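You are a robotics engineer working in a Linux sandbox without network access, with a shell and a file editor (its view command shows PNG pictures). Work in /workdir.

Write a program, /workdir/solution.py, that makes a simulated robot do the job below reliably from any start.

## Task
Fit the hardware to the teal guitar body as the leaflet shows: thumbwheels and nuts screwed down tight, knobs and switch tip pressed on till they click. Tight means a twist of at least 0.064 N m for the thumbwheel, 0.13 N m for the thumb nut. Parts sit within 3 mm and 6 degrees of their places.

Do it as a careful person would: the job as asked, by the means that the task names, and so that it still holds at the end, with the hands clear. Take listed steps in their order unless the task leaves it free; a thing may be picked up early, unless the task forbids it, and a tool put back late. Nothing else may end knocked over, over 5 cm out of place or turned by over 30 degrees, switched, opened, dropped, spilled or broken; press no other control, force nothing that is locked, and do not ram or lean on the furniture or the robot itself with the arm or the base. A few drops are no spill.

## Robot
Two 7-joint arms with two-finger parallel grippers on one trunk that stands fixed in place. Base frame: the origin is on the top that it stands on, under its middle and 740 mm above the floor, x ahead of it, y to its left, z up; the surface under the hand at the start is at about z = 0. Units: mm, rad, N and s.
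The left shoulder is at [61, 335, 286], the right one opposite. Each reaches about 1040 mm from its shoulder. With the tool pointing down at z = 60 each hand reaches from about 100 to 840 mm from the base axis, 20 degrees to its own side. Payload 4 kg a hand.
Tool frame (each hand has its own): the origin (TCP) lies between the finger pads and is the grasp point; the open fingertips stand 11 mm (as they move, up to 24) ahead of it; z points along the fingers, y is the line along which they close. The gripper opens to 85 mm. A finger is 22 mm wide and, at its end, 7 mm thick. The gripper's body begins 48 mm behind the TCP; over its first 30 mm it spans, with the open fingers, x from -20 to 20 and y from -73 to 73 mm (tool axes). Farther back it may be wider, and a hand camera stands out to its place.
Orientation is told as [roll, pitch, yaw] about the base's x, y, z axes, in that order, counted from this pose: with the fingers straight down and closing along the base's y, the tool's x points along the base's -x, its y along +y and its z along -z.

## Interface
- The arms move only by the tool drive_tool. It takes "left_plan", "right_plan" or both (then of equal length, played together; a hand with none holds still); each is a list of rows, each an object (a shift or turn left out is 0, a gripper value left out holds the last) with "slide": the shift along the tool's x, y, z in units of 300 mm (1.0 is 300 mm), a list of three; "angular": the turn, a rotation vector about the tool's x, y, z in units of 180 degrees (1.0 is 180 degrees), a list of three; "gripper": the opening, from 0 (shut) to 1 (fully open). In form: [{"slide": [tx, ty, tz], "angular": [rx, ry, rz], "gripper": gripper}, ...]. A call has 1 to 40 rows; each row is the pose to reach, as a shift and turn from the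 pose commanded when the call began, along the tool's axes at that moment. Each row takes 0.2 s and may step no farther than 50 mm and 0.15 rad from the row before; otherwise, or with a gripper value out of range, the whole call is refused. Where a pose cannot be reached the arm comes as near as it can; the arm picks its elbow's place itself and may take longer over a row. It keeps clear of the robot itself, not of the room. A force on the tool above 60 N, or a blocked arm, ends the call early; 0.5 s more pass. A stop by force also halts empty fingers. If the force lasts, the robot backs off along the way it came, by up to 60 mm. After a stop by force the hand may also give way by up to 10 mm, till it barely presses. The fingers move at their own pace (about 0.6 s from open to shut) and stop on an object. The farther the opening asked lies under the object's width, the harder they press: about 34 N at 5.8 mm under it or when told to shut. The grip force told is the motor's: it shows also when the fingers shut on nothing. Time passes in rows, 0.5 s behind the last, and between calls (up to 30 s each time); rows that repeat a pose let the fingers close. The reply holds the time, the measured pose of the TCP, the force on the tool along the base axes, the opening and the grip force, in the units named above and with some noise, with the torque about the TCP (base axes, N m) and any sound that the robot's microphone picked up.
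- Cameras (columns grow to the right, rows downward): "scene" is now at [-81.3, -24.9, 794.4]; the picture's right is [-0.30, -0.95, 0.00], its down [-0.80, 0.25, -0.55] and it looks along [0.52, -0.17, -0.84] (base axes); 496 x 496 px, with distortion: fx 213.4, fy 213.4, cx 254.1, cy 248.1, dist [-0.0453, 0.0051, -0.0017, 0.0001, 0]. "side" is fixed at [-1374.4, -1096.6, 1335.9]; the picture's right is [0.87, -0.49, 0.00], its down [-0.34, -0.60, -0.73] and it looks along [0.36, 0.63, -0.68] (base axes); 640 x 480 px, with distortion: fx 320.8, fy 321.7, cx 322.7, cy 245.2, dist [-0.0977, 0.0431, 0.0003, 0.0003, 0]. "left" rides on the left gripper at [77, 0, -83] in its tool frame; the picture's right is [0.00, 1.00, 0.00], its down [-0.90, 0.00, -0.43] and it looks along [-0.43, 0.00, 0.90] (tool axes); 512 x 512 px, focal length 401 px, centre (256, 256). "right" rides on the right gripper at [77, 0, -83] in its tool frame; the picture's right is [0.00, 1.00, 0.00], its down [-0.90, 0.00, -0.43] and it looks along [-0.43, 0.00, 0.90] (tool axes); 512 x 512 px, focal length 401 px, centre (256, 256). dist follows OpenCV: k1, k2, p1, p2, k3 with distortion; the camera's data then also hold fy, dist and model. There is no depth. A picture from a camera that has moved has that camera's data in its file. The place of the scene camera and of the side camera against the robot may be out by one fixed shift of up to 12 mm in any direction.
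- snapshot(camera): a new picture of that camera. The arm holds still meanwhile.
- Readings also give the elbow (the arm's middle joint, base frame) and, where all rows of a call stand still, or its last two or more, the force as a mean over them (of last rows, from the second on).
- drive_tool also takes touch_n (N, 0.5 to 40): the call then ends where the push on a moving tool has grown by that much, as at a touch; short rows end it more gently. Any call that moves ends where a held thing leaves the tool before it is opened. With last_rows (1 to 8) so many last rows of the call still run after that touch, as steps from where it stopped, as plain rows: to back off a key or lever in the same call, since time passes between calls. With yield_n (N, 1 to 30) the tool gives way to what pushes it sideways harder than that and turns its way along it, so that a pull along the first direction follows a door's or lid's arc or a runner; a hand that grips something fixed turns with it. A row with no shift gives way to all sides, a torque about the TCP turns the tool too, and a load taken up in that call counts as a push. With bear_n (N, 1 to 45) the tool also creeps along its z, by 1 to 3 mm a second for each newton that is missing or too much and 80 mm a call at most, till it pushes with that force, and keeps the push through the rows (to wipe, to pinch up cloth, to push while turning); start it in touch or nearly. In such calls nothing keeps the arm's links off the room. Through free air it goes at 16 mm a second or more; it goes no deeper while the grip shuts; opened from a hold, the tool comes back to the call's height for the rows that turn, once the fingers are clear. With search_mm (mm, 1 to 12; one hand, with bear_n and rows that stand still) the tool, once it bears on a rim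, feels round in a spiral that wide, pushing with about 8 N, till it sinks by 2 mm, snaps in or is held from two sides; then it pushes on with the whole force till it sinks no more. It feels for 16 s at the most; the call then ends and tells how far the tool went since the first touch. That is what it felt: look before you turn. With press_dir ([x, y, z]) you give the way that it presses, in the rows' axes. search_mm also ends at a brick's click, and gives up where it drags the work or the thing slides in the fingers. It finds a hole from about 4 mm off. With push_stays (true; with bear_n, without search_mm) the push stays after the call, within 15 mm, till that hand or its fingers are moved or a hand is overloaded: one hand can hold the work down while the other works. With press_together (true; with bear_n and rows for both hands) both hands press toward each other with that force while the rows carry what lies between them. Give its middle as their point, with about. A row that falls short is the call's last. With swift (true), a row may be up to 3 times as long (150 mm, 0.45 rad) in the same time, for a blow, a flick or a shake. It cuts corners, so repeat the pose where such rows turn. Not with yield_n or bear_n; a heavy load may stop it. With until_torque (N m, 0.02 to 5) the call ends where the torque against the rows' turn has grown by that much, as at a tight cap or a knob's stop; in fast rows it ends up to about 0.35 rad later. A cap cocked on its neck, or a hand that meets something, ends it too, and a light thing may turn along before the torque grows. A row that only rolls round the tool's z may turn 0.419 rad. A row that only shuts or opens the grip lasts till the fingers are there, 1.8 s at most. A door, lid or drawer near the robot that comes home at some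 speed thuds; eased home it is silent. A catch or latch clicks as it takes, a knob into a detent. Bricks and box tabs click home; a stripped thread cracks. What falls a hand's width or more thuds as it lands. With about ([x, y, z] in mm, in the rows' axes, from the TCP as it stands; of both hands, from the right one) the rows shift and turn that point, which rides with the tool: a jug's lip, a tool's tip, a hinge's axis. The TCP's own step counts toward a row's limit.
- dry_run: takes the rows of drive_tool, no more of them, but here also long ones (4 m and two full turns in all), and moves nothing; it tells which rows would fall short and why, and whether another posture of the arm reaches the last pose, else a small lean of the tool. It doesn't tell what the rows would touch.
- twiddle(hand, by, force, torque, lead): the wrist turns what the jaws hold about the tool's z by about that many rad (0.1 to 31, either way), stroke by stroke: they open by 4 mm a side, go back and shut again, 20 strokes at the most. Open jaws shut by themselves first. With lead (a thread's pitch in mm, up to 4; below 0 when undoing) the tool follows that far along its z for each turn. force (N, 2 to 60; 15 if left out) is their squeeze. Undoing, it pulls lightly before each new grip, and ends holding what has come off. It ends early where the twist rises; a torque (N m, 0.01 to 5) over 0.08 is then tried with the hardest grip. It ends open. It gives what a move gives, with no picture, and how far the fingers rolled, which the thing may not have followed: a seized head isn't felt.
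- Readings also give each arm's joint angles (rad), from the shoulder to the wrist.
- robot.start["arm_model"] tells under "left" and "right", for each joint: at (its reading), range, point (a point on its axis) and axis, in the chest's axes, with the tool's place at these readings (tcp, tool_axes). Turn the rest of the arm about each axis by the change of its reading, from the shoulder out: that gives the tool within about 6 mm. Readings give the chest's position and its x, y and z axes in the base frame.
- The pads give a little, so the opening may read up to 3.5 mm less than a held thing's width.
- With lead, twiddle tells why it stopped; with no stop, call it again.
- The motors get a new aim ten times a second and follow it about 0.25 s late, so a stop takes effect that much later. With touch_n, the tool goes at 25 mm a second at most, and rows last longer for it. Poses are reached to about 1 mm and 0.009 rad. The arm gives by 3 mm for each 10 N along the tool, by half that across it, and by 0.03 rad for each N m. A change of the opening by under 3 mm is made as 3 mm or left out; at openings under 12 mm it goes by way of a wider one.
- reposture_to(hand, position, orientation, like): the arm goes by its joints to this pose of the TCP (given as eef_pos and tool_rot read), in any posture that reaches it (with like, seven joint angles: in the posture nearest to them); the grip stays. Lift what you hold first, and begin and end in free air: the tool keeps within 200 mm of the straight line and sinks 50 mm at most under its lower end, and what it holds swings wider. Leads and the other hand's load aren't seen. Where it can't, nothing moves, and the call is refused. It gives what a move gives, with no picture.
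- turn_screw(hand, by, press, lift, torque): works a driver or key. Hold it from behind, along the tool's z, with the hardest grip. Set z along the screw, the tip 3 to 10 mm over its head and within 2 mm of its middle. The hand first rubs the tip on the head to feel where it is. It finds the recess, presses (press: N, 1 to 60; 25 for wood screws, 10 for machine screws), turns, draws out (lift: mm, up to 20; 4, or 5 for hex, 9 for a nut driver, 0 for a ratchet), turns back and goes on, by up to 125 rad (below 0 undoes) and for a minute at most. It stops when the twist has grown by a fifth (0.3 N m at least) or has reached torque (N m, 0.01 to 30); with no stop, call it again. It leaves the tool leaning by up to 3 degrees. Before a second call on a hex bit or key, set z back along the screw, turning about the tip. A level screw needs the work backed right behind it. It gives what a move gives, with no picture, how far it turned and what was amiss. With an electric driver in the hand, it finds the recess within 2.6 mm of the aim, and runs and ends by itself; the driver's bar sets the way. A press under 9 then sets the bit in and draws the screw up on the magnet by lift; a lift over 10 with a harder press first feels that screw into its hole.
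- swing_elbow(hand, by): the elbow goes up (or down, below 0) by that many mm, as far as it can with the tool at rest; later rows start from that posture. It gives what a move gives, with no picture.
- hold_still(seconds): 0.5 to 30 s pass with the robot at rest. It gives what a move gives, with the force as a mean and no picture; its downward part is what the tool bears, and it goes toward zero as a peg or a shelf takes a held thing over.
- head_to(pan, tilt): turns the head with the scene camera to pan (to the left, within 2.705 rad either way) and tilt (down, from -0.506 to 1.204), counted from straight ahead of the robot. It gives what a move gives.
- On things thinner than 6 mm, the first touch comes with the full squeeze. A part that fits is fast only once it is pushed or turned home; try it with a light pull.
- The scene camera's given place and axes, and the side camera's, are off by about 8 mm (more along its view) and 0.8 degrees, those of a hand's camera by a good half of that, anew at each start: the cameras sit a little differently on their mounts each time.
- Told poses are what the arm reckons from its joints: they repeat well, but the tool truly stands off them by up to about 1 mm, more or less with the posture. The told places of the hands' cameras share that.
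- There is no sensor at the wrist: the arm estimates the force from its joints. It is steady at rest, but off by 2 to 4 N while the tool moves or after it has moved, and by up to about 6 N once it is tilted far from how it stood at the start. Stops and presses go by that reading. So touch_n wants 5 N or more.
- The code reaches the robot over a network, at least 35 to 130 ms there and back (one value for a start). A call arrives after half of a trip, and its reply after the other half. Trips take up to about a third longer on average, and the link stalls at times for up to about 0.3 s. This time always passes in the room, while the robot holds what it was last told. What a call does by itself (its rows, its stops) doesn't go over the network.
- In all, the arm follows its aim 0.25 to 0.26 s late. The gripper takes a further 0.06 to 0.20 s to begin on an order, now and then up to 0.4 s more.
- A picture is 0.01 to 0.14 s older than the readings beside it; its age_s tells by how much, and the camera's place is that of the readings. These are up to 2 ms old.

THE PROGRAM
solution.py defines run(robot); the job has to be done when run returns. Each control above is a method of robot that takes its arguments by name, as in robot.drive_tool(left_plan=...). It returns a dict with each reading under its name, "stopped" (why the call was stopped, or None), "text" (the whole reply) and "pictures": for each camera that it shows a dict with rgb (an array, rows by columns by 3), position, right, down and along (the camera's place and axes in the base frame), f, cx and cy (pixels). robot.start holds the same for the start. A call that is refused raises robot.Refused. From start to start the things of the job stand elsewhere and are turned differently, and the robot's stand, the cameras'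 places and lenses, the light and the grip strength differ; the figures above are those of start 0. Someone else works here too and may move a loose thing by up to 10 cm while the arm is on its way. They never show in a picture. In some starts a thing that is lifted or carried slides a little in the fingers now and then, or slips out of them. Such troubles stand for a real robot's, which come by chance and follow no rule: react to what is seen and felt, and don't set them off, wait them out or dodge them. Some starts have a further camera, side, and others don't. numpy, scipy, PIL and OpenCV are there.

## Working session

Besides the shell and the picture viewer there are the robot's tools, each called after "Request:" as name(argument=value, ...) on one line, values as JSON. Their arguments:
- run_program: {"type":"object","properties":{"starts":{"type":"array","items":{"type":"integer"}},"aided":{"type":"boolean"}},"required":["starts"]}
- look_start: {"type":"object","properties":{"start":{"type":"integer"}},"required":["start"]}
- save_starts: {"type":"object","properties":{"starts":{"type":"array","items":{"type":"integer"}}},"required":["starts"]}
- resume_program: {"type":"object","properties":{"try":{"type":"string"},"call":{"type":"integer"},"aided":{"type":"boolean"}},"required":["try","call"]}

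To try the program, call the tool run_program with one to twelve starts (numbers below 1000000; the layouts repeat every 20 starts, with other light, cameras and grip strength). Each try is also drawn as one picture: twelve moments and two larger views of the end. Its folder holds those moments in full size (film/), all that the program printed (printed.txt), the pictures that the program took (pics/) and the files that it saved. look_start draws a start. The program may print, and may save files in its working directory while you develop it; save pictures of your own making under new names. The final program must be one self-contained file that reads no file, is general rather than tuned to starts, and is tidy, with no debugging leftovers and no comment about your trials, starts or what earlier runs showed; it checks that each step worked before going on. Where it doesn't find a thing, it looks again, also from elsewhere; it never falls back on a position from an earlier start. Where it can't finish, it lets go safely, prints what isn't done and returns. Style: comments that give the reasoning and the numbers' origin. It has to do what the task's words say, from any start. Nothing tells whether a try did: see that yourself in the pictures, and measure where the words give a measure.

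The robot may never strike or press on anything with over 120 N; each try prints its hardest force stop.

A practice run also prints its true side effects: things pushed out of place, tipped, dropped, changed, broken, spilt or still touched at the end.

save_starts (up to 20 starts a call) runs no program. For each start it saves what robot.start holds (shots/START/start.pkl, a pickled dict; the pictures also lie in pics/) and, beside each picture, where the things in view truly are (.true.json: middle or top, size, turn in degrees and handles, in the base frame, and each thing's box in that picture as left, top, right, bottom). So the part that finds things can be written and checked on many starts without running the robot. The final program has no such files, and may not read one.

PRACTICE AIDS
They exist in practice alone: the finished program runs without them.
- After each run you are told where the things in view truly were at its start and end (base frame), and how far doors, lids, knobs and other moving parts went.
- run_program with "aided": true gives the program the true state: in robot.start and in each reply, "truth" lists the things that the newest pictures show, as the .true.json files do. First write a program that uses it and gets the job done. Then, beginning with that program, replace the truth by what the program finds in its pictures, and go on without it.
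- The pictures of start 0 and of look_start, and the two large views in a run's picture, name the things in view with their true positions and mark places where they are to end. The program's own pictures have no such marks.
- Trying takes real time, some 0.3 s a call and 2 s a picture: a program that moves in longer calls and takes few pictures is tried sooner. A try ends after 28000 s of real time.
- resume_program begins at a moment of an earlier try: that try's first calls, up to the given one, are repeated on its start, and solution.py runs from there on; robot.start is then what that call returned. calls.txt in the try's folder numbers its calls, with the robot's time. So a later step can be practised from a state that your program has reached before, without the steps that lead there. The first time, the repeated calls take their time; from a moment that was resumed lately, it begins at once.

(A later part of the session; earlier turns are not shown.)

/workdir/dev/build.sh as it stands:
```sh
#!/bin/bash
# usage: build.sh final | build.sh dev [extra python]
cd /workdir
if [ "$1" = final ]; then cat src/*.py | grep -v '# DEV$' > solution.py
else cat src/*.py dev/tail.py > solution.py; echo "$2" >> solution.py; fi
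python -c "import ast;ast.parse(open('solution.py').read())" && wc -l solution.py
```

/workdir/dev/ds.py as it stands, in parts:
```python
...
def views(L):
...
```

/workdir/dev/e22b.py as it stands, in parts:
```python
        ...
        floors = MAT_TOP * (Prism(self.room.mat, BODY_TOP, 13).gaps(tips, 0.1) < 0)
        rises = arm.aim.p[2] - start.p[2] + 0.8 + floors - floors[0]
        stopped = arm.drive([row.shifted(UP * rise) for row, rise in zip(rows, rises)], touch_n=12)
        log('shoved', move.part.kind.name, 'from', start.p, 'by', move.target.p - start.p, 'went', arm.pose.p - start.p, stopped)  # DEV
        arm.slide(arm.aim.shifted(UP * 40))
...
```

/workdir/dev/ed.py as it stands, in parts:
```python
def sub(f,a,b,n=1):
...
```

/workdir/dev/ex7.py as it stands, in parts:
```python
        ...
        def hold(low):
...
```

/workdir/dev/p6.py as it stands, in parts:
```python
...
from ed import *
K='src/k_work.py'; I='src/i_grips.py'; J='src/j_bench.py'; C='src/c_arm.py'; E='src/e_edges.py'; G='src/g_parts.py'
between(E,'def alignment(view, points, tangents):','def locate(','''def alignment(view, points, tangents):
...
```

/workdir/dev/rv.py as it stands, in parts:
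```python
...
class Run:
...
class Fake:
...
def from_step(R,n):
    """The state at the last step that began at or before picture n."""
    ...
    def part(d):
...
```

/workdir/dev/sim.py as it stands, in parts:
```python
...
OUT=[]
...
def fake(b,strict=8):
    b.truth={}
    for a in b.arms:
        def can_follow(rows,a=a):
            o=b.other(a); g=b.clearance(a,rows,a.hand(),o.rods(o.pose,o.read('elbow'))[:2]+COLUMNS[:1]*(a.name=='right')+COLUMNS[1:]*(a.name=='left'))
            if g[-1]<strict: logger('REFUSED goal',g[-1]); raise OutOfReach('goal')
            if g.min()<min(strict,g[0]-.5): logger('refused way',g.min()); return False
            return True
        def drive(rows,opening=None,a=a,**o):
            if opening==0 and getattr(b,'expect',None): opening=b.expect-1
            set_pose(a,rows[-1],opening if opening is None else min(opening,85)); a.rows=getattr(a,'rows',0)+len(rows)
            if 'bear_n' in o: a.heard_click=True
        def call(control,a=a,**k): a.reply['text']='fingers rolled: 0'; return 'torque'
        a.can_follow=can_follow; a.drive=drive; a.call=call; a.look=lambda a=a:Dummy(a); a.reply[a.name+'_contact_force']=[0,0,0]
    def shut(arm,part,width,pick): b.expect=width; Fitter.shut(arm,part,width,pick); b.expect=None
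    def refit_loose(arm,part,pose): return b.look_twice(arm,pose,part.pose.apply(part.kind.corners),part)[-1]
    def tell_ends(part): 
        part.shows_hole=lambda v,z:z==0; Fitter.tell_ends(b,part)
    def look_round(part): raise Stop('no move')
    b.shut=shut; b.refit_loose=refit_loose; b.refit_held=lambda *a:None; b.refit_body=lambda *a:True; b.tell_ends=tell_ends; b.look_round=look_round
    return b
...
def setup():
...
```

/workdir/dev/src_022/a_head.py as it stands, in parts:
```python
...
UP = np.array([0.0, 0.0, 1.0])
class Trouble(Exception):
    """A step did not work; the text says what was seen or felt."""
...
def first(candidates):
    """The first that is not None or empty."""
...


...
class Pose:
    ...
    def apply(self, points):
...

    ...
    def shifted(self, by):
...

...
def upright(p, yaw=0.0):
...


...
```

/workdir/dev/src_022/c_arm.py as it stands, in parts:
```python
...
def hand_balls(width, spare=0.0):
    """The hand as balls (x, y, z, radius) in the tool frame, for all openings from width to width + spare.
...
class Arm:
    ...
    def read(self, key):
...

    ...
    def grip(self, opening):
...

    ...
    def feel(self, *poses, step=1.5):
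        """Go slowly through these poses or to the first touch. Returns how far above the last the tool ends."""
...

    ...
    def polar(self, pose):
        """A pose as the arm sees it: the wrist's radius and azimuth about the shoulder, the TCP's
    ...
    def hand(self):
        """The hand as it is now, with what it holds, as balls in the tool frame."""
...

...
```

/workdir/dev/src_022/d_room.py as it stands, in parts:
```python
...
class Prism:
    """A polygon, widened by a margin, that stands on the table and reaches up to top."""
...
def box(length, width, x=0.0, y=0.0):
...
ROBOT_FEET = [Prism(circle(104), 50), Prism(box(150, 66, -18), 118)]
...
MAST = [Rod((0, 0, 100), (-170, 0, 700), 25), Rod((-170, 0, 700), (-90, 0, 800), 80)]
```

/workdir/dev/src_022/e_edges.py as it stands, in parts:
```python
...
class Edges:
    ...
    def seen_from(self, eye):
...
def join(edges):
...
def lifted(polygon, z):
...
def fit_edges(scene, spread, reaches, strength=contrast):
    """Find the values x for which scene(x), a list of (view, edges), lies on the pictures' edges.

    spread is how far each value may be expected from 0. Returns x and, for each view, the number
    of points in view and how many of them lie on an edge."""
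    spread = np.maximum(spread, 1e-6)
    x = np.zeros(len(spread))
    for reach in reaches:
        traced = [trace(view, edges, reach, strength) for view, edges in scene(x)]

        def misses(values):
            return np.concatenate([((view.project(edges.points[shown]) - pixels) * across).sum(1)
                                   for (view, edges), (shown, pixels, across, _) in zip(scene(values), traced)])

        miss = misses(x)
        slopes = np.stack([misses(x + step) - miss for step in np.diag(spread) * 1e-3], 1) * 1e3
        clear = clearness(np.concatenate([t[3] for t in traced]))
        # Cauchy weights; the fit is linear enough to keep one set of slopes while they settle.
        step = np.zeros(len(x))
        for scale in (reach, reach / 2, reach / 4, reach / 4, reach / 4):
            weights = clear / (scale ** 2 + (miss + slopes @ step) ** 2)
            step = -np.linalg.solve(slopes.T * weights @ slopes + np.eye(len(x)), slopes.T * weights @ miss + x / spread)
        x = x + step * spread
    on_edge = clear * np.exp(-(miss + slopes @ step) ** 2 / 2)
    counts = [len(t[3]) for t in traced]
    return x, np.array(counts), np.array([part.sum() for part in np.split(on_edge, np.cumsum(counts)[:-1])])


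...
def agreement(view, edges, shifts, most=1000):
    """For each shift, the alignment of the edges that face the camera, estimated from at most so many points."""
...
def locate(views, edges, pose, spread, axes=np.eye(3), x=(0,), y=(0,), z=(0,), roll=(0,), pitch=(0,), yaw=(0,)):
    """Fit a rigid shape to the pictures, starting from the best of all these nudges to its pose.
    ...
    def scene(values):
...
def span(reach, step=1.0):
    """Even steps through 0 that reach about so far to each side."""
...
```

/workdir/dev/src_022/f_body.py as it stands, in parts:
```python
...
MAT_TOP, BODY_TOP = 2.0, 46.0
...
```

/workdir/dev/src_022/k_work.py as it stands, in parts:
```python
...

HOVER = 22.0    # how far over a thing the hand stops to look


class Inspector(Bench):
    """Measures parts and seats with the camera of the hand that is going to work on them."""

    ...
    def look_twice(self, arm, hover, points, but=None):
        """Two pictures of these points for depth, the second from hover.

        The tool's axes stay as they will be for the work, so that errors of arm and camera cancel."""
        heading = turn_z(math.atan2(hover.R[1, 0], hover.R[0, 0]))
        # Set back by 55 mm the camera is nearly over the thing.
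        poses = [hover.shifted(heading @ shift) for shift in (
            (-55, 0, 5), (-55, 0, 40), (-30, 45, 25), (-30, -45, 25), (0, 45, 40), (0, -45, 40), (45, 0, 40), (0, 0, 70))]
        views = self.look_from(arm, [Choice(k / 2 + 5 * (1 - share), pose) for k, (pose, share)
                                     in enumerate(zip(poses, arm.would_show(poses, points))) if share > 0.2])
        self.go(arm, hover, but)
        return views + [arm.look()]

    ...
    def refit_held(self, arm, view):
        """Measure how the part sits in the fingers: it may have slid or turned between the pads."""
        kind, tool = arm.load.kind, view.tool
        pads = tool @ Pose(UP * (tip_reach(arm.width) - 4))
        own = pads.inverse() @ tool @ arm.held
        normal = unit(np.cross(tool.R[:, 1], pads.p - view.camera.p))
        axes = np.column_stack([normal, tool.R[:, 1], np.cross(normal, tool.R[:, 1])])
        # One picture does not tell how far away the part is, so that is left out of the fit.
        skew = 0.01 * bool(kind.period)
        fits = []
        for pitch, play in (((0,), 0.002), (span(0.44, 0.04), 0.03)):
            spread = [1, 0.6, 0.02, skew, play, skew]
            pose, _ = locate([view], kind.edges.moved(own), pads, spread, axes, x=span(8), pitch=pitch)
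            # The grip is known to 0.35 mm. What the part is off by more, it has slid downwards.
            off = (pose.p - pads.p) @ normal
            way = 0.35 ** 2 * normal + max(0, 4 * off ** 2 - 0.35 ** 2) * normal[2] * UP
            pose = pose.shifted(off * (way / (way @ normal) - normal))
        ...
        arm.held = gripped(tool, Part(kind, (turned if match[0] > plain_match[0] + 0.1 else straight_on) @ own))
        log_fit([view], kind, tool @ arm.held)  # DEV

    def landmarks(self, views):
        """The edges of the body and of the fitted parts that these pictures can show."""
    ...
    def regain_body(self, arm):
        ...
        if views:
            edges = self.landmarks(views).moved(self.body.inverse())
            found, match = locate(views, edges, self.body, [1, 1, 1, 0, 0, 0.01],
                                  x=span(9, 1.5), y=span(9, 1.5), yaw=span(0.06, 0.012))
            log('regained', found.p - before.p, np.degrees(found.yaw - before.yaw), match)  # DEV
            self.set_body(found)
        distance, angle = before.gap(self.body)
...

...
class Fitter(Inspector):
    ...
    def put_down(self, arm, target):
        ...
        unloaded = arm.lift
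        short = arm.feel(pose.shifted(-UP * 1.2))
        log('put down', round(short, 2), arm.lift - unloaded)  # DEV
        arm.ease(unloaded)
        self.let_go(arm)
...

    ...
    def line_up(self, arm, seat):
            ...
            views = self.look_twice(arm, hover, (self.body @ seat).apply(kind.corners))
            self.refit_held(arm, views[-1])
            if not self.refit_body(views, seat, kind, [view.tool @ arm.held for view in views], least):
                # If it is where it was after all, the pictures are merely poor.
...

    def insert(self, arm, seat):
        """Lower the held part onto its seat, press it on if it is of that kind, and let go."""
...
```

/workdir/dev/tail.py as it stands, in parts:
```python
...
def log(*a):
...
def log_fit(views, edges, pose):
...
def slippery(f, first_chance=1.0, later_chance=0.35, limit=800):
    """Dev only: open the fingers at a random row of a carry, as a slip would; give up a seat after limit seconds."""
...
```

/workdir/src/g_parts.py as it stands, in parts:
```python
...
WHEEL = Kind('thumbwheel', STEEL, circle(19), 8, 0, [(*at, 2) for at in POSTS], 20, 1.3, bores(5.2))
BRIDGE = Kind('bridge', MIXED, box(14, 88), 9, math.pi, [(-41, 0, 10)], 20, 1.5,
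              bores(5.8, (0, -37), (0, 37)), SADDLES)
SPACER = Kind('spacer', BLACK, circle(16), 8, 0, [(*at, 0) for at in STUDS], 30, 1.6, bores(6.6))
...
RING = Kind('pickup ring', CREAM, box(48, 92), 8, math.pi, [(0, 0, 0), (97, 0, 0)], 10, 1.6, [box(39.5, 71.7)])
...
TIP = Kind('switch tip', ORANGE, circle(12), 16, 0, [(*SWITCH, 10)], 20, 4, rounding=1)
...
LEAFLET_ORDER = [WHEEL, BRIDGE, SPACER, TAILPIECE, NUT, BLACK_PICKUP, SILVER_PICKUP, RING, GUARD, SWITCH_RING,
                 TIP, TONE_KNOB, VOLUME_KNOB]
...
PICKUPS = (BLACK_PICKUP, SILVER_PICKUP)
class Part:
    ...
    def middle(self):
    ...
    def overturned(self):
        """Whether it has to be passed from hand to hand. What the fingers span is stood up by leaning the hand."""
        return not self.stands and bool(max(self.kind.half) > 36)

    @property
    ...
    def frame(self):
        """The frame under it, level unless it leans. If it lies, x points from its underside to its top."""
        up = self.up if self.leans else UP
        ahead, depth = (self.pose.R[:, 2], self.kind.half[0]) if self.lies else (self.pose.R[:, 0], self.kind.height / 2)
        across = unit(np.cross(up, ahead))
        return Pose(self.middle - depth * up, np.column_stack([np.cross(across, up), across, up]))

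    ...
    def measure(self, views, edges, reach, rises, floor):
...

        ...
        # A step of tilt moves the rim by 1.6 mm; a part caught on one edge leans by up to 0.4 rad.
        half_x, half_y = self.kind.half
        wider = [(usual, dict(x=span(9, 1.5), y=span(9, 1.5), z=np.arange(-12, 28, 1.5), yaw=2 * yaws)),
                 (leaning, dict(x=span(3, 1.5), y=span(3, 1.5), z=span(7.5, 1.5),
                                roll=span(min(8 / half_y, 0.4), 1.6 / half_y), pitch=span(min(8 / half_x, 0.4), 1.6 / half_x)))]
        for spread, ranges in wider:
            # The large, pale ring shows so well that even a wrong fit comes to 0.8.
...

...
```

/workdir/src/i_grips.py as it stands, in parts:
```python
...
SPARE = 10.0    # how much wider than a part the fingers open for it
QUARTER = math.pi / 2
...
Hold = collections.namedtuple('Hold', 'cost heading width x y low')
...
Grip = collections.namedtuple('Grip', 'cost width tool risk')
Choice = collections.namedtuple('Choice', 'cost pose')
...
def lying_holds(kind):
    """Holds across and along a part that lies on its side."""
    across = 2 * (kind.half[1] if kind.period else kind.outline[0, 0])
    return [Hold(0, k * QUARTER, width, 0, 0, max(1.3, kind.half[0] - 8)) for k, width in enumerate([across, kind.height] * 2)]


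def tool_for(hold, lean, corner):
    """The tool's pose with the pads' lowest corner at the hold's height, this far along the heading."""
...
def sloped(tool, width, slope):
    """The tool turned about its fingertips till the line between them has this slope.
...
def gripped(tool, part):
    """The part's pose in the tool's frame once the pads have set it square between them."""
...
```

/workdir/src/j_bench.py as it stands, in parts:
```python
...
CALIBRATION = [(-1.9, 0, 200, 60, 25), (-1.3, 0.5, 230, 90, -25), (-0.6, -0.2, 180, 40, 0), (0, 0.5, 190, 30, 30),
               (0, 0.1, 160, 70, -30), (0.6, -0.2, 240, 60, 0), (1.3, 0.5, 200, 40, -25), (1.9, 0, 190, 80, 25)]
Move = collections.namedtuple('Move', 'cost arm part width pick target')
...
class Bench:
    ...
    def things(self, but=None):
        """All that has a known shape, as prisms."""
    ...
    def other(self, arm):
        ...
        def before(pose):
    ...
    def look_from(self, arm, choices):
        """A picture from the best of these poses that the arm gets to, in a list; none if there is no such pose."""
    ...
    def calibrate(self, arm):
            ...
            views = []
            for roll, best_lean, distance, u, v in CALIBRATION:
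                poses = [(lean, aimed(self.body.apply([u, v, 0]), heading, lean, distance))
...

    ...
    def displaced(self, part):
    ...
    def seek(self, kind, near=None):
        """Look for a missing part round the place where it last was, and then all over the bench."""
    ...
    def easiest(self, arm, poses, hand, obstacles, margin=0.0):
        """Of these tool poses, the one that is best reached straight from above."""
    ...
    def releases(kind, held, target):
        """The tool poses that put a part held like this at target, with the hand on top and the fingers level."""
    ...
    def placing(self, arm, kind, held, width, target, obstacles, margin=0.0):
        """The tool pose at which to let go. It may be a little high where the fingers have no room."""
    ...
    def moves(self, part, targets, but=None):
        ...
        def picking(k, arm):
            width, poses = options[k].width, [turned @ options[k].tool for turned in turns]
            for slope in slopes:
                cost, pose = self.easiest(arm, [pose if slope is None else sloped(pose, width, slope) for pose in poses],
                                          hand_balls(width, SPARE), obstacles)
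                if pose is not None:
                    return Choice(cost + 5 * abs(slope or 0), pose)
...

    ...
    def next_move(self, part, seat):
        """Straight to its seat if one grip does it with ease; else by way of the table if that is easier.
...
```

```bash
cd /workdir; for f in runs/0{15,16,17,18,19,20}_*/log.txt; do awk -v f=$f '/ move /{m=$0} / met /{print substr(f,6,12), substr(m,8,90); print "      ", substr($0,1,100); getline; print "      ", substr($0,1,110)}' $f; done 2>/dev/null | head -70; grep -n "overturned" -A3 dev/src_020/g_parts.py | head -12; grep -h "seek .* pickup " runs/0{14,15,16,17,18,19,20,22}_*/log.txt | grep -v ring | cut -c1-110 | head -40
```

```text
015_start13/ 
          306 #36 met [ 0.8  -0.   -0.42] 0.24 [ 0.1 -0.9 -1.3]
          308 #36 shut 13.9 of 14.0 moved [-0.69 -0.37 -0.66] lift -1.5
015_start13/ #57 move bridge right cost 0.1 w 9 lean 0.0 from [307.98 112.81   9.  ] to [303.48 112.83 
          520 #59 TROUBLE the fingers met something 11 mm above the grip on the bridge
          525 #59 --- bridge [-41.   0.  10.]
015_start13/ #59 move bridge right cost 0.66 w 9 lean 0.0 from [307.97 115.23   6.55] to [303.47 115.25
          542 #61 TROUBLE the fingers met something 5 mm above the grip on the bridge
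          546 #61 --- bridge [-41.   0.  10.]
015_start13/ #99 move bridge right cost 0.4 w 9 lean 0.0 from [327.54 118.61   9.  ] to [323.04 118.6  
          894 #101 TROUBLE the fingers met something 13 mm above the grip on the bridge
          900 #101 --- bridge [-41.   0.  10.]
015_start13/ #125 move tailpiece right cost 0.25 w 18.0 lean 0.0 from [ 327.77 -195.16   51.57] to [349
         1242 #131 met [-0.02 -0.88 -0.1 ] 0.29 [-0.7 -2.1 -1.3]
         1244 #131 shut 38.1 of 38.0 moved [ 0.53  0.01 -0.4 ] lift -1.5
015_start13/ #134 move bridge pickup left cost 0.73 w 38.0 lean 0.0 from [408.14  71.94   8.7 ] to [408
         1319 #137 met [ 0.02 -0.33 -0.43] 0.21 [ 1.8  1.6 -0.2]
         1322 #137 shut 38.1 of 38.0 moved [-0.4   0.53  1.92] lift 3.7
015_start13/ #145 move pickguard right cost 1.77 w 47 lean 0.0 from [ 628.   -487.18    1.5 ] to [ 628.
         1483 #148 met [-0.57  0.32 -0.17] 0.27 [-0.9 -3.6 -1.2]
         1486 #148 shut 43.1 of 43.2 moved [0.82 0.23 0.15] lift -0.6
015_start19/ 
          373 #40 met [ 0.2  -0.46  0.54] 0.17 [ 0.7  0.5 -0.7]
          376 #40 shut 14.0 of 14.0 moved [-0.03 -1.07 -0.39] lift -0.4
015_start19/ #205 move tailpiece right cost 1.08 w 12 lean 0.15 from [293.17 355.49  11.  ] to [297.49 
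         1939 #208 met [ 0.07 -0.53  0.08] 0.29 [ 1.1 -1.3  1.6]
         1941 #208 shut 18.1 of 18.0 moved [-0.09 -0.22  0.33] lift 2.2
015_start19/ #209 move tailpiece right cost 1.03 w 18.0 lean 0.0 from [312.34 331.01   8.  ] to [299.35
         2068 #215 met [ 0.16 -0.07 -0.14] 0.24 [ 0.7  1.6 -2.1]
         2070 #215 shut 38.1 of 38.0 moved [0.01 0.05 0.32] lift -1.6
015_start19/ #218 move bridge pickup left cost 0.31 w 38.0 lean 0.0 from [ 323.76 -318.98   13.  ] to [
         2170 #221 met [ 0.29 -0.36 -0.23] 0.19 [ 4.  -0.6 -3.6]
         2172 #221 shut 38.1 of 38.0 moved [-0.25  0.13  0.66] lift -2.0
015_start2/l #44 move tailpiece left cost 0.14 w 18.0 lean 0.0 from [596.74 301.74   6.  ] to [349.62 1
          478 #52 met [-0.23  0.14 -0.03] 0.34 [2.3 2.1 1.5]
          480 #52 shut 38.0 of 38.0 moved [0.13 0.2  0.17] lift 2.2
015_start2/l #55 move bridge pickup right cost 1.08 w 38.0 lean 0.15 from [371.55 317.84  13.  ] to [37
          578 #58 met [-0.04 -0.5  -0.55] 0.31 [2.4 1.8 1.7]
          581 #58 shut 38.0 of 38.0 moved [-0.04 -0.05  0.2 ] lift 1.4
015_start8/l 
          322 #36 met [0.21 0.15 0.19] 0.35 [ 2.9  3.6 -7.1]
          325 #36 shut 14.0 of 14.0 moved [-0.02  0.45 -0.16] lift -7.1
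015_start8/l #111 move neck pickup right cost 1.69 w 70 lean -0.45 from [ 187.5  -418.12   13.  ] to [ 
         1133 #120 met [-0.37  0.22  0.16] 0.25 [ 2.5  1.9 -8.3]
         1136 #120 shut 38.2 of 38.0 moved [-0.37  0.53 -0.15] lift -7.6
015_start8/l #123 move bridge pickup left cost 0.28 w 38.0 lean 0.0 from [556.39 303.6   11.  ] to [556
         1198 #125 TROUBLE the fingers met something 6 mm above the grip on the bridge pickup
         1203 #125 --- bridge pickup [  0.   0. -12.]
015_start8/l #125 move bridge pickup left cost 0.85 w 38.0 lean 0.0 from [556.57 303.31   8.83] to [556
         1249 #128 met [-0.12 -0.22  0.39] 0.42 [ 0.1 -0.5 -3.8]
         1252 #128 shut 38.2 of 38.0 moved [ 0.19 -0.49 -0.15] lift -3.4
015_start8/l #499 move thumbwheel right cost 2.88 w 19.16 lean 0.96 from [480.   288.12  11.58] to [480
         4565 #501 TROUBLE the fingers met something 12 mm above the grip on the thumbwheel
         4571 #501 --- thumbwheel [-41. -37.   2.]
015_start8/l #501 move thumbwheel right cost 4.38 w 19.16 lean 1.08 from [478.97 288.41  11.1 ] to [480
         4590 #503 TROUBLE the fingers met something 11 mm above the grip on the thumbwheel
         4594 #503 --- thumbwheel [-41. -37.   2.]
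015_start8/l #503 move thumbwheel right cost 5.78 w 19.16 lean 1.08 from [478.49 288.51  12.68] to [480
         4612 #505 TROUBLE the fingers met something 13 mm above the grip on the thumbwheel
         4612 #505 DRILL FAILED Traceback (most recent call last):
015_start8/l #503 move thumbwheel right cost 5.78 w 19.16 lean 1.08 from [478.49 288.51  12.68] to [480
           raise Trouble(f'the fingers met something {short:.0f} mm above the grip on the {part.kind.name}'
       <run_path>.Trouble: the fingers met something 13 mm above the grip on the thumbwheel
016_start21/ #75 move tailpiece right cost 0.31 w 12 lean 0.0 from [240.59 148.01  11.  ] to [246.11 14
         1184 #78 met [0.27 0.59 0.06] 0.34 [-2.   1.2 -1.2]
         1187 #78 shut 17.9 of 18.0 moved [-0.12  0.23  0.19] lift 0.7
016_start21/ #128 move neck pickup right cost 0.77 w 38.0 lean -0.15 from [ 254.02 -542.29   13.  ] to 
         2136 #131 met [ 0.03  0.47 -0.1 ] 0.17 [0.4 0.9 1.1]
         2140 #131 shut 38.0 of 38.0 moved [-0.55  0.11 -0.44] lift 1.7
016_start31/ #256 move thumbwheel right cost 4.83 w 19.16 lean 0.6 from [535.07  85.57   9.58] to [328.
136:    def overturned(self):
137-        """A long part is stood up by passing it from hand to hand, a round one by leaning the hand."""
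138-        return bool(self.kind.period) and not self.stands
139-
  1024 #114 seek neck pickup [(0.74, 353.0, -566.0, 12.0), (0.71, 348.0, -575.0, 12.0), (0.58, 344.0, -583.0, 
  1065 #118 seek neck pickup [(0.84, 279.0, -543.0, 11.0), (0.63, 277.0, -553.0, 12.0), (0.61, 282.0, -533.0, 
  1592 #177 seek neck pickup [(0.5, 298.0, -296.0, 19.0), (0.41, 47.0, -294.0, 20.0), (0.39, 247.0, -225.0, 20
  1613 #181 seek neck pickup [(0.52, 298.0, -296.0, 20.0), (0.52, 298.0, -296.0, 20.0), (0.42, 269.0, -224.0, 
  1646 #185 seek neck pickup [(0.52, 298.0, -296.0, 20.0), (0.52, 298.0, -296.0, 20.0), (0.43, 269.0, -224.0, 
  1678 #189 seek neck pickup [(0.52, 298.0, -296.0, 20.0), (0.52, 299.0, -296.0, 20.0), (0.39, 268.0, -224.0, 
  1723 #193 seek neck pickup [(0.54, 298.0, -297.0, 20.0), (0.54, 298.0, -297.0, 20.0), (0.54, 298.0, -297.0, 
  1748 #197 seek neck pickup [(0.61, 299.0, -297.0, 20.0), (0.61, 299.0, -297.0, 20.0), (0.61, 299.0, -297.0, 
   295 #37 seek neck pickup [(0.81, 348.0, -386.0, 13.0), (0.42, 350.0, -376.0, 20.0), (0.37, 35.0, -293.0, 20
   981 #111 seek neck pickup [(0.63, 188.0, -418.0, 12.0), (0.34, 198.0, -410.0, 21.0), (0.34, 187.0, -418.0, 
  2028 #120 seek neck pickup [(0.6, 255.0, -542.0, 11.0), (0.42, 255.0, -542.0, 13.0), (0.32, 268.0, -531.0, 2
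  2054 #124 seek neck pickup [(0.54, 254.0, -542.0, 10.0), (0.42, 254.0, -542.0, 11.0), (0.42, 453.0, -536.0, 
  2085 #128 seek neck pickup [(0.59, 254.0, -542.0, 10.0), (0.59, 254.0, -542.0, 10.0), (0.41, 254.0, -543.0, 
  1860 #110 seek neck pickup [(0.62, 256.0, -217.0, 13.0), (0.42, -8.0, -315.0, 20.0), (0.37, -24.0, -321.0, 2
  1827 #107 seek neck pickup [(0.82, 400.0, -401.0, 12.0), (0.44, 455.0, -240.0, 65.0), (0.44, 400.0, -406.0, 
   348 #40 seek bridge pickup [(0.82, 473.0, -420.0, 12.0, 0), (0.72, 473.0, -420.0, 13.0, 0), (0.72, 473.0, -
   454 #50 seek neck pickup [(0.75, 278.0, -411.0, 16.0, 0), (0.72, 282.0, -408.0, 22.0, 0), (0.72, 281.0, -40
   292 #37 seek bridge pickup [(0.9, 381.0, -10.0, 57.0, 0), (0.8, 381.0, -10.0, 57.0, 0), (0.8, 381.0, -10.0,
   401 #47 seek neck pickup [(0.49, 307.0, -197.0, 31.0, 141), (0.49, 306.0, -201.0, 21.0, 142), (0.42, 306.0,
   450 #51 seek neck pickup [(0.49, 327.0, -261.0, 0.0, 180), (0.48, -29.0, 27.0, 12.0, 180), (0.43, -4.0, 40.
   479 #55 seek neck pickup [(0.48, 327.0, -261.0, -1.0, 180), (0.42, 333.0, -256.0, 11.0, 180), (0.41, -29.0,
   515 #59 seek neck pickup [(0.49, 327.0, -261.0, -1.0, 180), (0.48, 327.0, -262.0, -1.0, 180), (0.42, 305.0,
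   548 #63 seek neck pickup [(0.48, 327.0, -261.0, -1.0, 180), (0.48, 327.0, -261.0, -1.0, 180), (0.43, 328.0,
   582 #67 seek neck pickup [(0.48, 327.0, -261.0, -1.0, 180), (0.48, 327.0, -261.0, -1.0, 180), (0.48, 327.0,
   658 #76 seek neck pickup [(0.64, 305.0, -203.0, 19.0, 90), (0.5, 303.0, -204.0, 16.0, 90), (0.48, 327.0, -2
   771 #84 seek neck pickup [(0.91, 373.0, -356.0, 10.0, 180), (0.83, 373.0, -355.0, 10.0, 172), (0.63, 326.0,
   815 #88 seek neck pickup [(0.79, 316.0, -326.0, 13.0, 0), (0.69, 316.0, -326.0, 14.0, 0), (0.69, 316.0, -32
   334 #37 seek bridge pickup [(0.39, 528.0, -40.0, 20.0, 90), (0.36, 503.0, 45.0, 20.0, 90), (0.36, 213.0, -6
   387 #41 seek bridge pickup [(0.7, 336.0, -153.0, 54.0, 21), (0.48, 338.0, -155.0, 55.0, 180), (0.46, 341.0,
   438 #45 seek bridge pickup [(0.67, 342.0, -150.0, 57.0, 0), (0.65, 339.0, -148.0, 54.0, 21), (0.54, 346.0, 
   630 #60 seek neck pickup [(0.86, 312.0, -67.0, 57.0, 0), (0.76, 312.0, -67.0, 58.0, 0), (0.76, 312.0, -67.0
   302 #37 seek bridge pickup [(0.88, 268.0, -528.0, 12.0, 0), (0.78, 268.0, -528.0, 11.0, 0), (0.78, 268.0, -
   433 #47 seek neck pickup [(0.71, 250.0, -378.0, 13.0, 0), (0.61, 250.0, -378.0, 13.0, 0), (0.61, 250.0, -37
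   309 #37 seek bridge pickup [(0.66, 302.0, -423.0, 41.0, 0), (0.63, 301.0, -422.0, 40.0, 6), (0.39, 287.0, -
   353 #41 seek bridge pickup [(0.31, 452.0, -400.0, 12.0, 180), (0.27, 505.0, -369.0, 12.0, 180), (0.26, 532.
   382 #45 seek bridge pickup [(0.42, 433.0, -681.0, 20.0, 90), (0.32, 432.0, -677.0, 12.0, 180), (0.29, 457.0
   416 #49 seek bridge pickup [(0.42, 433.0, -680.0, 20.0, 90), (0.34, 66.0, 140.0, 20.0, 90), (0.33, 84.0, 12
   446 #53 seek bridge pickup [(0.34, 66.0, 140.0, 19.0, 90), (0.33, 84.0, 123.0, 19.0, 90), (0.31, 433.0, -68
   485 #57 seek bridge pickup [(0.26, 431.0, -682.0, -8.0, 174), (0.26, 431.0, -682.0, -8.0, 174), (0.26, 431.
   514 #61 seek bridge pickup [(0.39, 452.0, 161.0, 12.0, 180), (0.37, 463.0, 158.0, 20.0, 90), (0.34, 436.0, 
```

```bash
cd /workdir; python - <<'E'
import sys; sys.path.insert(0,'dev')
from ed import *
sub('src/g_parts.py','''        """Whether it has to be passed from hand to hand. What the fingers span is stood up by leaning the hand."""
        return not self.stands and bool(max(self.kind.half) > 36)
''','''        """Whether it has to be passed from hand to hand. The rest is stood up by leaning the hand."""
        return bool(self.kind.period) and (self.inverted or self.lies and self.kind not in PICKUPS)
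''')
sub('src/k_work.py','''        """Measure how the part sits in the fingers: it may have slid or turned between the pads."""''',
'''        """Measure how the part sits in the fingers: it may have slid or turned between the pads. Returns the match."""''')
sub('src/k_work.py','''        log_fit([view], kind, tool @ arm.held)  # DEV
''','''        log_fit([view], kind, tool @ arm.held)  # DEV
        return max(match[0], plain_match[0])
''')
sub('src/k_work.py','''            self.refit_held(arm, views[-1])
            if not self.refit_body''','''            if self.refit_held(arm, views[-1]) < 0.1:
                raise Trouble(f'the {kind.name} is not to be seen between the fingertips')
            if not self.refit_body''')
E
cat src/*.py | grep -v '# DEV$' > /tmp/final.py; awk 'length>120{print FILENAME":"FNR": "length}' src/*.py | wc -l; for f in src/*.py; do awk -v f=$f 'length>120 && !/# DEV$/{print f":"FNR": "$0}' $f; done; python -m pyflakes /tmp/final.py 2>&1 | head; python - <<'E'
import ast,re,collections
s=open('/tmp/final.py').read(); t=ast.parse(s)
names=[n.name for n in ast.walk(t) if isinstance(n,(ast.FunctionDef,ast.ClassDef))]+[x.id for n in t.body if isinstance(n,ast.Assign) for y in n.targets for x in ast.walk(y) if isinstance(x,ast.Name)]+[n.attr for n in ast.walk(t) if isinstance(n,ast.Attribute) and isinstance(n.ctx,ast.Store)]+[a.name for n in t.body if isinstance(n,(ast.Import,ast.ImportFrom)) for a in n.names]
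loads=collections.Counter([n.id for n in ast.walk(t) if isinstance(n,ast.Name) and isinstance(n.ctx,ast.Load)]+[n.attr for n in ast.walk(t) if isinstance(n,ast.Attribute) and isinstance(n.ctx,ast.Load)])
print(sorted({n for n in names if not loads[n]}))
for f in ast.walk(t):
    if isinstance(f,ast.FunctionDef):
        st={n.id for n in ast.walk(f) if isinstance(n,ast.Name) and isinstance(n.ctx,ast.Store)}|{a.arg for a in f.args.args}; ld={n.id for n in ast.walk(f) if isinstance(n,ast.Name) and isinstance(n.ctx,ast.Load)}
        if st-ld-{'_','self'}: print(f.name,st-ld-{'_','self'})
E
```

```text
30
src/e_edges.py:105:             step = -np.linalg.solve(slopes.T * weights @ slopes + np.eye(len(x)), slopes.T * weights @ miss + x / spread)
src/e_edges.py:172:     along, facing = np.array([(max(0, agreement(view, shape, np.zeros((1, 3)))[0]), shape.seen_from(view.camera.p).sum())
src/g_parts.py:160:         ahead, depth = (self.pose.R[:, 2], self.kind.half[0]) if self.lies else (self.pose.R[:, 0], self.kind.height / 2)
src/g_parts.py:187:                                 roll=span(min(8 / half_y, 0.4), 1.6 / half_y), pitch=span(min(8 / half_x, 0.4), 1.6 / half_x)))]
src/g_parts.py:197:             pose, match = locate(views, edges, upright([*pose.p[:2], floor], pose.yaw), np.multiply(level, [1, 1, 0, 0, 0, 1]),
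src/i_grips.py:48:     return [Hold(0, k * QUARTER, width, 0, 0, max(1.3, kind.half[0] - 8)) for k, width in enumerate([across, kind.height] * 2)]
src/i_grips.py:106:         # At a thin part's edge alone, a leaning pad touches in one point: the pickguard droops, the switch ring escapes.
src/i_grips.py:126:                 found.append(Grip(hold.cost + 0.5 + 3 * (1.08 - lean), hold.width, tool_for(hold, lean, corner), math.inf))
src/j_bench.py:55:             return ROBOT_FEET + MAST + self.things(but) + [self.room, Prism(everywhere, 0), Prism(self.room.mat, MAT_TOP, 8)]
src/j_bench.py:257:                 views += self.look_from(arm, [Choice(2 * abs(arm.polar(pose)[5] - roll) + 2 * abs(lean - best_lean), pose)
src/j_bench.py:364:         return sum(other.kind is part.kind and np.linalg.norm(other.middle - part.middle) < 10 for other in self.phantoms)
src/j_bench.py:439:         slopes = (None, 0, 0.05, -0.05, 0.12, -0.12) if part.leans else (None, 0.05, -0.05) if part.kind.rest else (None,)
src/j_bench.py:448:                 cost, pose = self.easiest(arm, [pose if slope is None else sloped(pose, width, slope) for pose in poses],
src/j_bench.py:459:                 if cost < best.cost and self.releases(part.kind, nominal[k], target) and cost + picking(k, arm).cost < best.cost:
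src/k_work.py:22:             (-55, 0, 5), (-55, 0, 40), (-30, 45, 25), (-30, -45, 25), (0, 45, 40), (0, -45, 40), (45, 0, 40), (0, 0, 70))]
src/k_work.py:151:         found, match = locate(views, edges, at, [1, 1, 1, 0, 0, 0.01], x=span(4), y=span(4), z=span(1), yaw=span(0.01, 0.01))
src/k_work.py:314:             rows = [row.shifted(UP * (arm.aim.p[2] - start.p[2] + 0.8 + step)) for row, step in zip(rows, floors - floors[0])]
python3.13: No module named pyflakes
['__getitem__', '__init__', '__matmul__', 'numpy']
propose {'total'}
regain_body {'match'}
put_down {'short'}
```

```bash
cd /workdir; python - <<'E'
import sys; sys.path.insert(0,'dev')
from ed import *
sub('src/e_edges.py','''            weights = clear / (scale ** 2 + (miss + slopes @ step) ** 2)
            step = -np.linalg.solve(slopes.T * weights @ slopes + np.eye(len(x)), slopes.T * weights @ miss + x / spread)
''','''            weighted = slopes.T * clear / (scale ** 2 + (miss + slopes @ step) ** 2)
            step = -np.linalg.solve(weighted @ slopes + np.eye(len(x)), weighted @ miss + x / spread)
''')
sub('src/e_edges.py','''    along, facing = np.array([(max(0, agreement(view, shape, np.zeros((1, 3)))[0]), shape.seen_from(view.camera.p).sum())
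                              for view, shape in scene(values)]).T
''','''    along = np.array([max(0, agreement(view, shape, np.zeros((1, 3)))[0]) for view, shape in scene(values)])
    facing = np.array([shape.seen_from(view.camera.p).sum() for view, shape in scene(values)])
''')
sub('src/g_parts.py','''        up = self.up if self.leans else UP
        ahead, depth = (self.pose.R[:, 2], self.kind.half[0]) if self.lies else (self.pose.R[:, 0], self.kind.height / 2)
''','''        up, (x, _, z) = self.up if self.leans else UP, self.pose.R.T
        ahead, depth = (z, self.kind.half[0]) if self.lies else (x, self.kind.height / 2)
''')
sub('src/g_parts.py','''        half_x, half_y = self.kind.half
        wider = [(usual, dict(x=span(9, 1.5), y=span(9, 1.5), z=np.arange(-12, 28, 1.5), yaw=2 * yaws)),
                 (leaning, dict(x=span(3, 1.5), y=span(3, 1.5), z=span(7.5, 1.5),
                                roll=span(min(8 / half_y, 0.4), 1.6 / half_y), pitch=span(min(8 / half_x, 0.4), 1.6 / half_x)))]
''','''        pitch, roll = (span(min(8 / half, 0.4), 1.6 / half) for half in self.kind.half)
        wider = [(usual, dict(x=span(9, 1.5), y=span(9, 1.5), z=np.arange(-12, 28, 1.5), yaw=2 * yaws)),
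                 (leaning, dict(x=span(3, 1.5), y=span(3, 1.5), z=span(7.5, 1.5), roll=roll, pitch=pitch))]
''')
sub('src/g_parts.py','''            pose, match = locate(views, edges, upright([*pose.p[:2], floor], pose.yaw), np.multiply(level, [1, 1, 0, 0, 0, 1]),
                                 frame.R, span(4, 0.5), span(4, 0.5))
''','''            pose, match = locate(views, edges, upright([*pose.p[:2], floor], pose.yaw), [1, 1, 0, 0, 0, 0.05 * turns],
                                 frame.R, span(4, 0.5), span(4, 0.5))
''')
sub('src/i_grips.py','''    across = 2 * (kind.half[1] if kind.period else kind.outline[0, 0])
    return [Hold(0, k * QUARTER, width, 0, 0, max(1.3, kind.half[0] - 8)) for k, width in enumerate([across, kind.height] * 2)]
''','''    across, low = 2 * (kind.half[1] if kind.period else kind.outline[0, 0]), max(1.3, kind.half[0] - 8)
    return [Hold(0, k * QUARTER, width, 0, 0, low) for k, width in enumerate([across, kind.height] * 2)]
''')
sub('src/i_grips.py','''        # At a thin part's edge alone, a leaning pad touches in one point: the pickguard droops, the switch ring escapes.
''','''        # At a thin part's mere edge a leaning pad touches in one point: the pickguard droops, the switch ring escapes.
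''')
sub('src/i_grips.py','''                found.append(Grip(hold.cost + 0.5 + 3 * (1.08 - lean), hold.width, tool_for(hold, lean, corner), math.inf))
''','''                cost = hold.cost + 0.5 + 3 * (1.08 - lean)
                found.append(Grip(cost, hold.width, tool_for(hold, lean, corner), math.inf))
''')
sub('src/j_bench.py','''            return ROBOT_FEET + MAST + self.things(but) + [self.room, Prism(everywhere, 0), Prism(self.room.mat, MAT_TOP, 8)]
''','''            floors = [Prism(everywhere, 0), Prism(self.room.mat, MAT_TOP, 8)]
            return ROBOT_FEET + MAST + self.things(but) + [self.room] + floors
''')
sub('src/j_bench.py','''                views += self.look_from(arm, [Choice(2 * abs(arm.polar(pose)[5] - roll) + 2 * abs(lean - best_lean), pose)
                                              for lean, pose in poses])
''','''                views += self.look_from(arm, [Choice(2 * (abs(arm.polar(pose)[5] - roll) + abs(lean - best)), pose)
                                              for lean, pose in poses])
''')
sub('src/j_bench.py','for roll, best_lean, distance, u, v in CALIBRATION','for roll, best, distance, u, v in CALIBRATION')
sub('src/j_bench.py','''        return sum(other.kind is part.kind and np.linalg.norm(other.middle - part.middle) < 10 for other in self.phantoms)
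''','''        return sum(other.kind is part.kind and math.dist(other.middle, part.middle) < 10 for other in self.phantoms)
''')
sub('src/j_bench.py','''        slopes = (None, 0, 0.05, -0.05, 0.12, -0.12) if part.leans else (None, 0.05, -0.05) if part.kind.rest else (None,)
        if part.kind.rest and not self.displaced(part):
            # It overhangs its rest on all sides.
            obstacles, slopes = [obstacle for obstacle in obstacles if obstacle not in self.rest], (None,)
''','''        slopes = (0, 0.05, -0.05, 0.12, -0.12) if part.leans else (0.05, -0.05) if part.kind.rest else ()
        if part.kind.rest and not self.displaced(part):
            # It overhangs its rest on all sides.
            obstacles, slopes = [obstacle for obstacle in obstacles if obstacle not in self.rest], ()
''')
sub('src/j_bench.py','''            for slope in slopes:
                cost, pose = self.easiest(arm, [pose if slope is None else sloped(pose, width, slope) for pose in poses],
                                          hand_balls(width, SPARE), obstacles)
''','''            for slope in (None, *slopes):
                tried = poses if slope is None else [sloped(pose, width, slope) for pose in poses]
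                cost, pose = self.easiest(arm, tried, hand_balls(width, SPARE), obstacles)
''')
sub('src/j_bench.py','''                if cost < best.cost and self.releases(part.kind, nominal[k], target) and cost + picking(k, arm).cost < best.cost:
                    picking_cost, pick = picking(k, arm)
                    # The true grip will be up to half a mm off the planned one.
                    cost += picking_cost + self.placing(arm, part.kind, gripped(pick, part), grip.width, target,
                                                        obstacles, 0.5).cost
                    if cost < best.cost:
                        best = Move(cost, arm, part, grip.width, pick, target)
''','''                if cost >= best.cost or not self.releases(part.kind, nominal[k], target):
                    continue
                more, pick = picking(k, arm)
                if cost + more < best.cost:
                    # The true grip will be up to half a mm off the planned one.
                    more += self.placing(arm, part.kind, gripped(pick, part), grip.width, target, obstacles, 0.5).cost
                    best = min(best, Move(cost + more, arm, part, grip.width, pick, target), key=cost_of)
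''')
sub('src/k_work.py','''        poses = [hover.shifted(heading @ shift) for shift in (
            (-55, 0, 5), (-55, 0, 40), (-30, 45, 25), (-30, -45, 25), (0, 45, 40), (0, -45, 40), (45, 0, 40), (0, 0, 70))]
''','''        poses = [hover.shifted(heading @ shift) for shift in SIDE_STEPS]
''')
sub('src/k_work.py','''        # Set back by 55 mm the camera is nearly over the thing.
''','')
sub('src/k_work.py','''HOVER = 22.0    # how far over a thing the hand stops to look
''','''HOVER = 22.0    # how far over a thing the hand stops to look
# Shifts of the hand for a second picture, the best first. Set back by 55 mm the camera is nearly over the thing.
SIDE_STEPS = [(-55, 0, 5), (-55, 0, 40), (-30, 45, 25), (-30, -45, 25), (0, 45, 40), (0, -45, 40), (45, 0, 40),
              (0, 0, 70)]
''')
sub('src/k_work.py','''        found, match = locate(views, edges, at, [1, 1, 1, 0, 0, 0.01], x=span(4), y=span(4), z=span(1), yaw=span(0.01, 0.01))
''','''        found, match = locate(views, edges, at, [1, 1, 1, 0, 0, 0.01],
                              x=span(4), y=span(4), z=span(1), yaw=span(0.01, 0.01))
''')
sub('src/k_work.py','''            rows = [row.shifted(UP * (arm.aim.p[2] - start.p[2] + 0.8 + step)) for row, step in zip(rows, floors - floors[0])]
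''','''            rises = arm.aim.p[2] - start.p[2] + 0.8 + floors - floors[0]
            rows = [row.shifted(UP * rise) for row, rise in zip(rows, rises)]
''')
sub('src/k_work.py','''            found, match = locate(views, edges, self.body, [1, 1, 1, 0, 0, 0.01],
                                  x=span(9, 1.5), y=span(9, 1.5), yaw=span(0.06, 0.012))
            log('regained', found.p - before.p, np.degrees(found.yaw - before.yaw), match)  # DEV
''','''            found, _ = locate(views, edges, self.body, [1, 1, 1, 0, 0, 0.01],
                              x=span(9, 1.5), y=span(9, 1.5), yaw=span(0.06, 0.012))
            log('regained', found.p - before.p, np.degrees(found.yaw - before.yaw), _)  # DEV
''')
sub('src/k_work.py','''        short = arm.feel(pose.shifted(-UP * 1.2))
        log('put down', round(short, 2), arm.lift - unloaded)  # DEV
''','''        arm.feel(pose.shifted(-UP * 1.2))
        log('put down', round(arm.pose.p[2] - pose.p[2] + 1.2, 2), arm.lift - unloaded)  # DEV
''')
sub('src/k_work.py','''        """Measure how the part sits in the fingers: it may have slid or turned between the pads. Returns the match."""''',
'''        """Measure how the part sits between the pads, where it may have slid or turned. Returns the match."""''')
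E
for f in src/*.py; do awk -v f=$f 'length>120 && !/# DEV$/{print f":"FNR": "$0}' $f; done
cat > dev/t_r.py <<'E'
import sys; sys.path.insert(0,'/workdir/dev')
from sim import *
R=Run('022_start61'); b=from_step(R,121); setup()
for a in b.arms: a.load=None
b.parts=[p for p in b.parts if not (p.kind is RING and p.middle[0]>500)]
views=[R[n] for n in range(123,133)]
it=iter(views); b.overview=lambda arm,spot:[v for v in [next(it,None)] if v]
t=time.process_time(); b.seek(RING,np.array([450.,-400,50])); print('\n'.join(OUT)); print(time.process_time()-t)
p=b.parts[-1]; t=time.process_time(); m=b.next_move(p,b.seat); print(p.middle,p.leans,m and (m.arm.name,m.cost,m.width,m.target.p),time.process_time()-t)
E
timeout 300 python dev/t_r.py & timeout 300 python dev/sim.py 3; wait
```

```text
seek pickup ring [(0.81, 358.0, -87.0, 53.0, 0), (0.75, 359.0, -87.0, 56.0, 10), (0.23, 164.0, -12.0, 5.0, 0)]
found pickup ring [358.41 -87.36  50.25] 1.58   0.81
2.6222311080000003
[358.41 -87.36  50.25] False None 2.455259021
multiprocessing.pool.RemoteTraceback: 
"""
Traceback (most recent call last):
  File "/workdir/dev/sim.py", line 54, in job
    try: b.fit(kind,seat); res=''
         ~~~~~^^^^^^^^^^^
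  File "<string>", line 2580, in fit
  File "<string>", line 2553, in step_towards
  File "<string>", line 2390, in insert
  File "<string>", line 2375, in line_up
TypeError: '<' not supported between instances of 'NoneType' and 'float'
"""

The above exception was the direct cause of the following exception:

Traceback (most recent call last):
  File "/workdir/dev/sim.py", line 67, in <module>
    for r in Pool(2,maxtasksperchild=1).imap(job,[int(a) for a in sys.argv[1:]] or sorted(LAY)): print(r,flush=True)
             ~~~~~~~~~~~~~~~~~~~~~~~~~~~~~~~^^^^^^^^^^^^^^^^^^^^^^^^^^^^^^^^^^^^^^^^^^^^^^^^^^^
TypeError: '<' not supported between instances of 'NoneType' and 'float'
```

```bash
cd /workdir; sed -i 's/b.refit_held=lambda \*a:None/b.refit_held=lambda *a:1.0/' dev/sim.py; cat >> dev/tail.py <<'E'

def thirds(f):
    key = slippery(f, 1.0, 0.5, 700)
    pick = np.random.default_rng(key + 1).random()
    log('pick', pick)
    if pick < 0.25: return [WHEEL, BRIDGE, SPACER, TIP]
    things = f.things
    f.things = lambda but=None: things(but) + [Prism(f.body.apply(lifted(box(14, 88, -41), 0)), f.body.p[2] + 19, 0.7)]
    return LEAFLET_ORDER[5:10]
E
timeout 300 python dev/sim.py 3 8; dev/build.sh dev "CUT=2700
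only=thirds"
```

```text
L3 cpu 18 rows 2949
    switch tip: l4.3/-0.45 r2.6/1.08 r1.6 (9s)
L8 cpu 26 rows 2581
    spacer: l2.7/-0.45 (1s)
    switch tip: r4.6 r3.5/0.96 r1.4 (16s)
2816 solution.py
```

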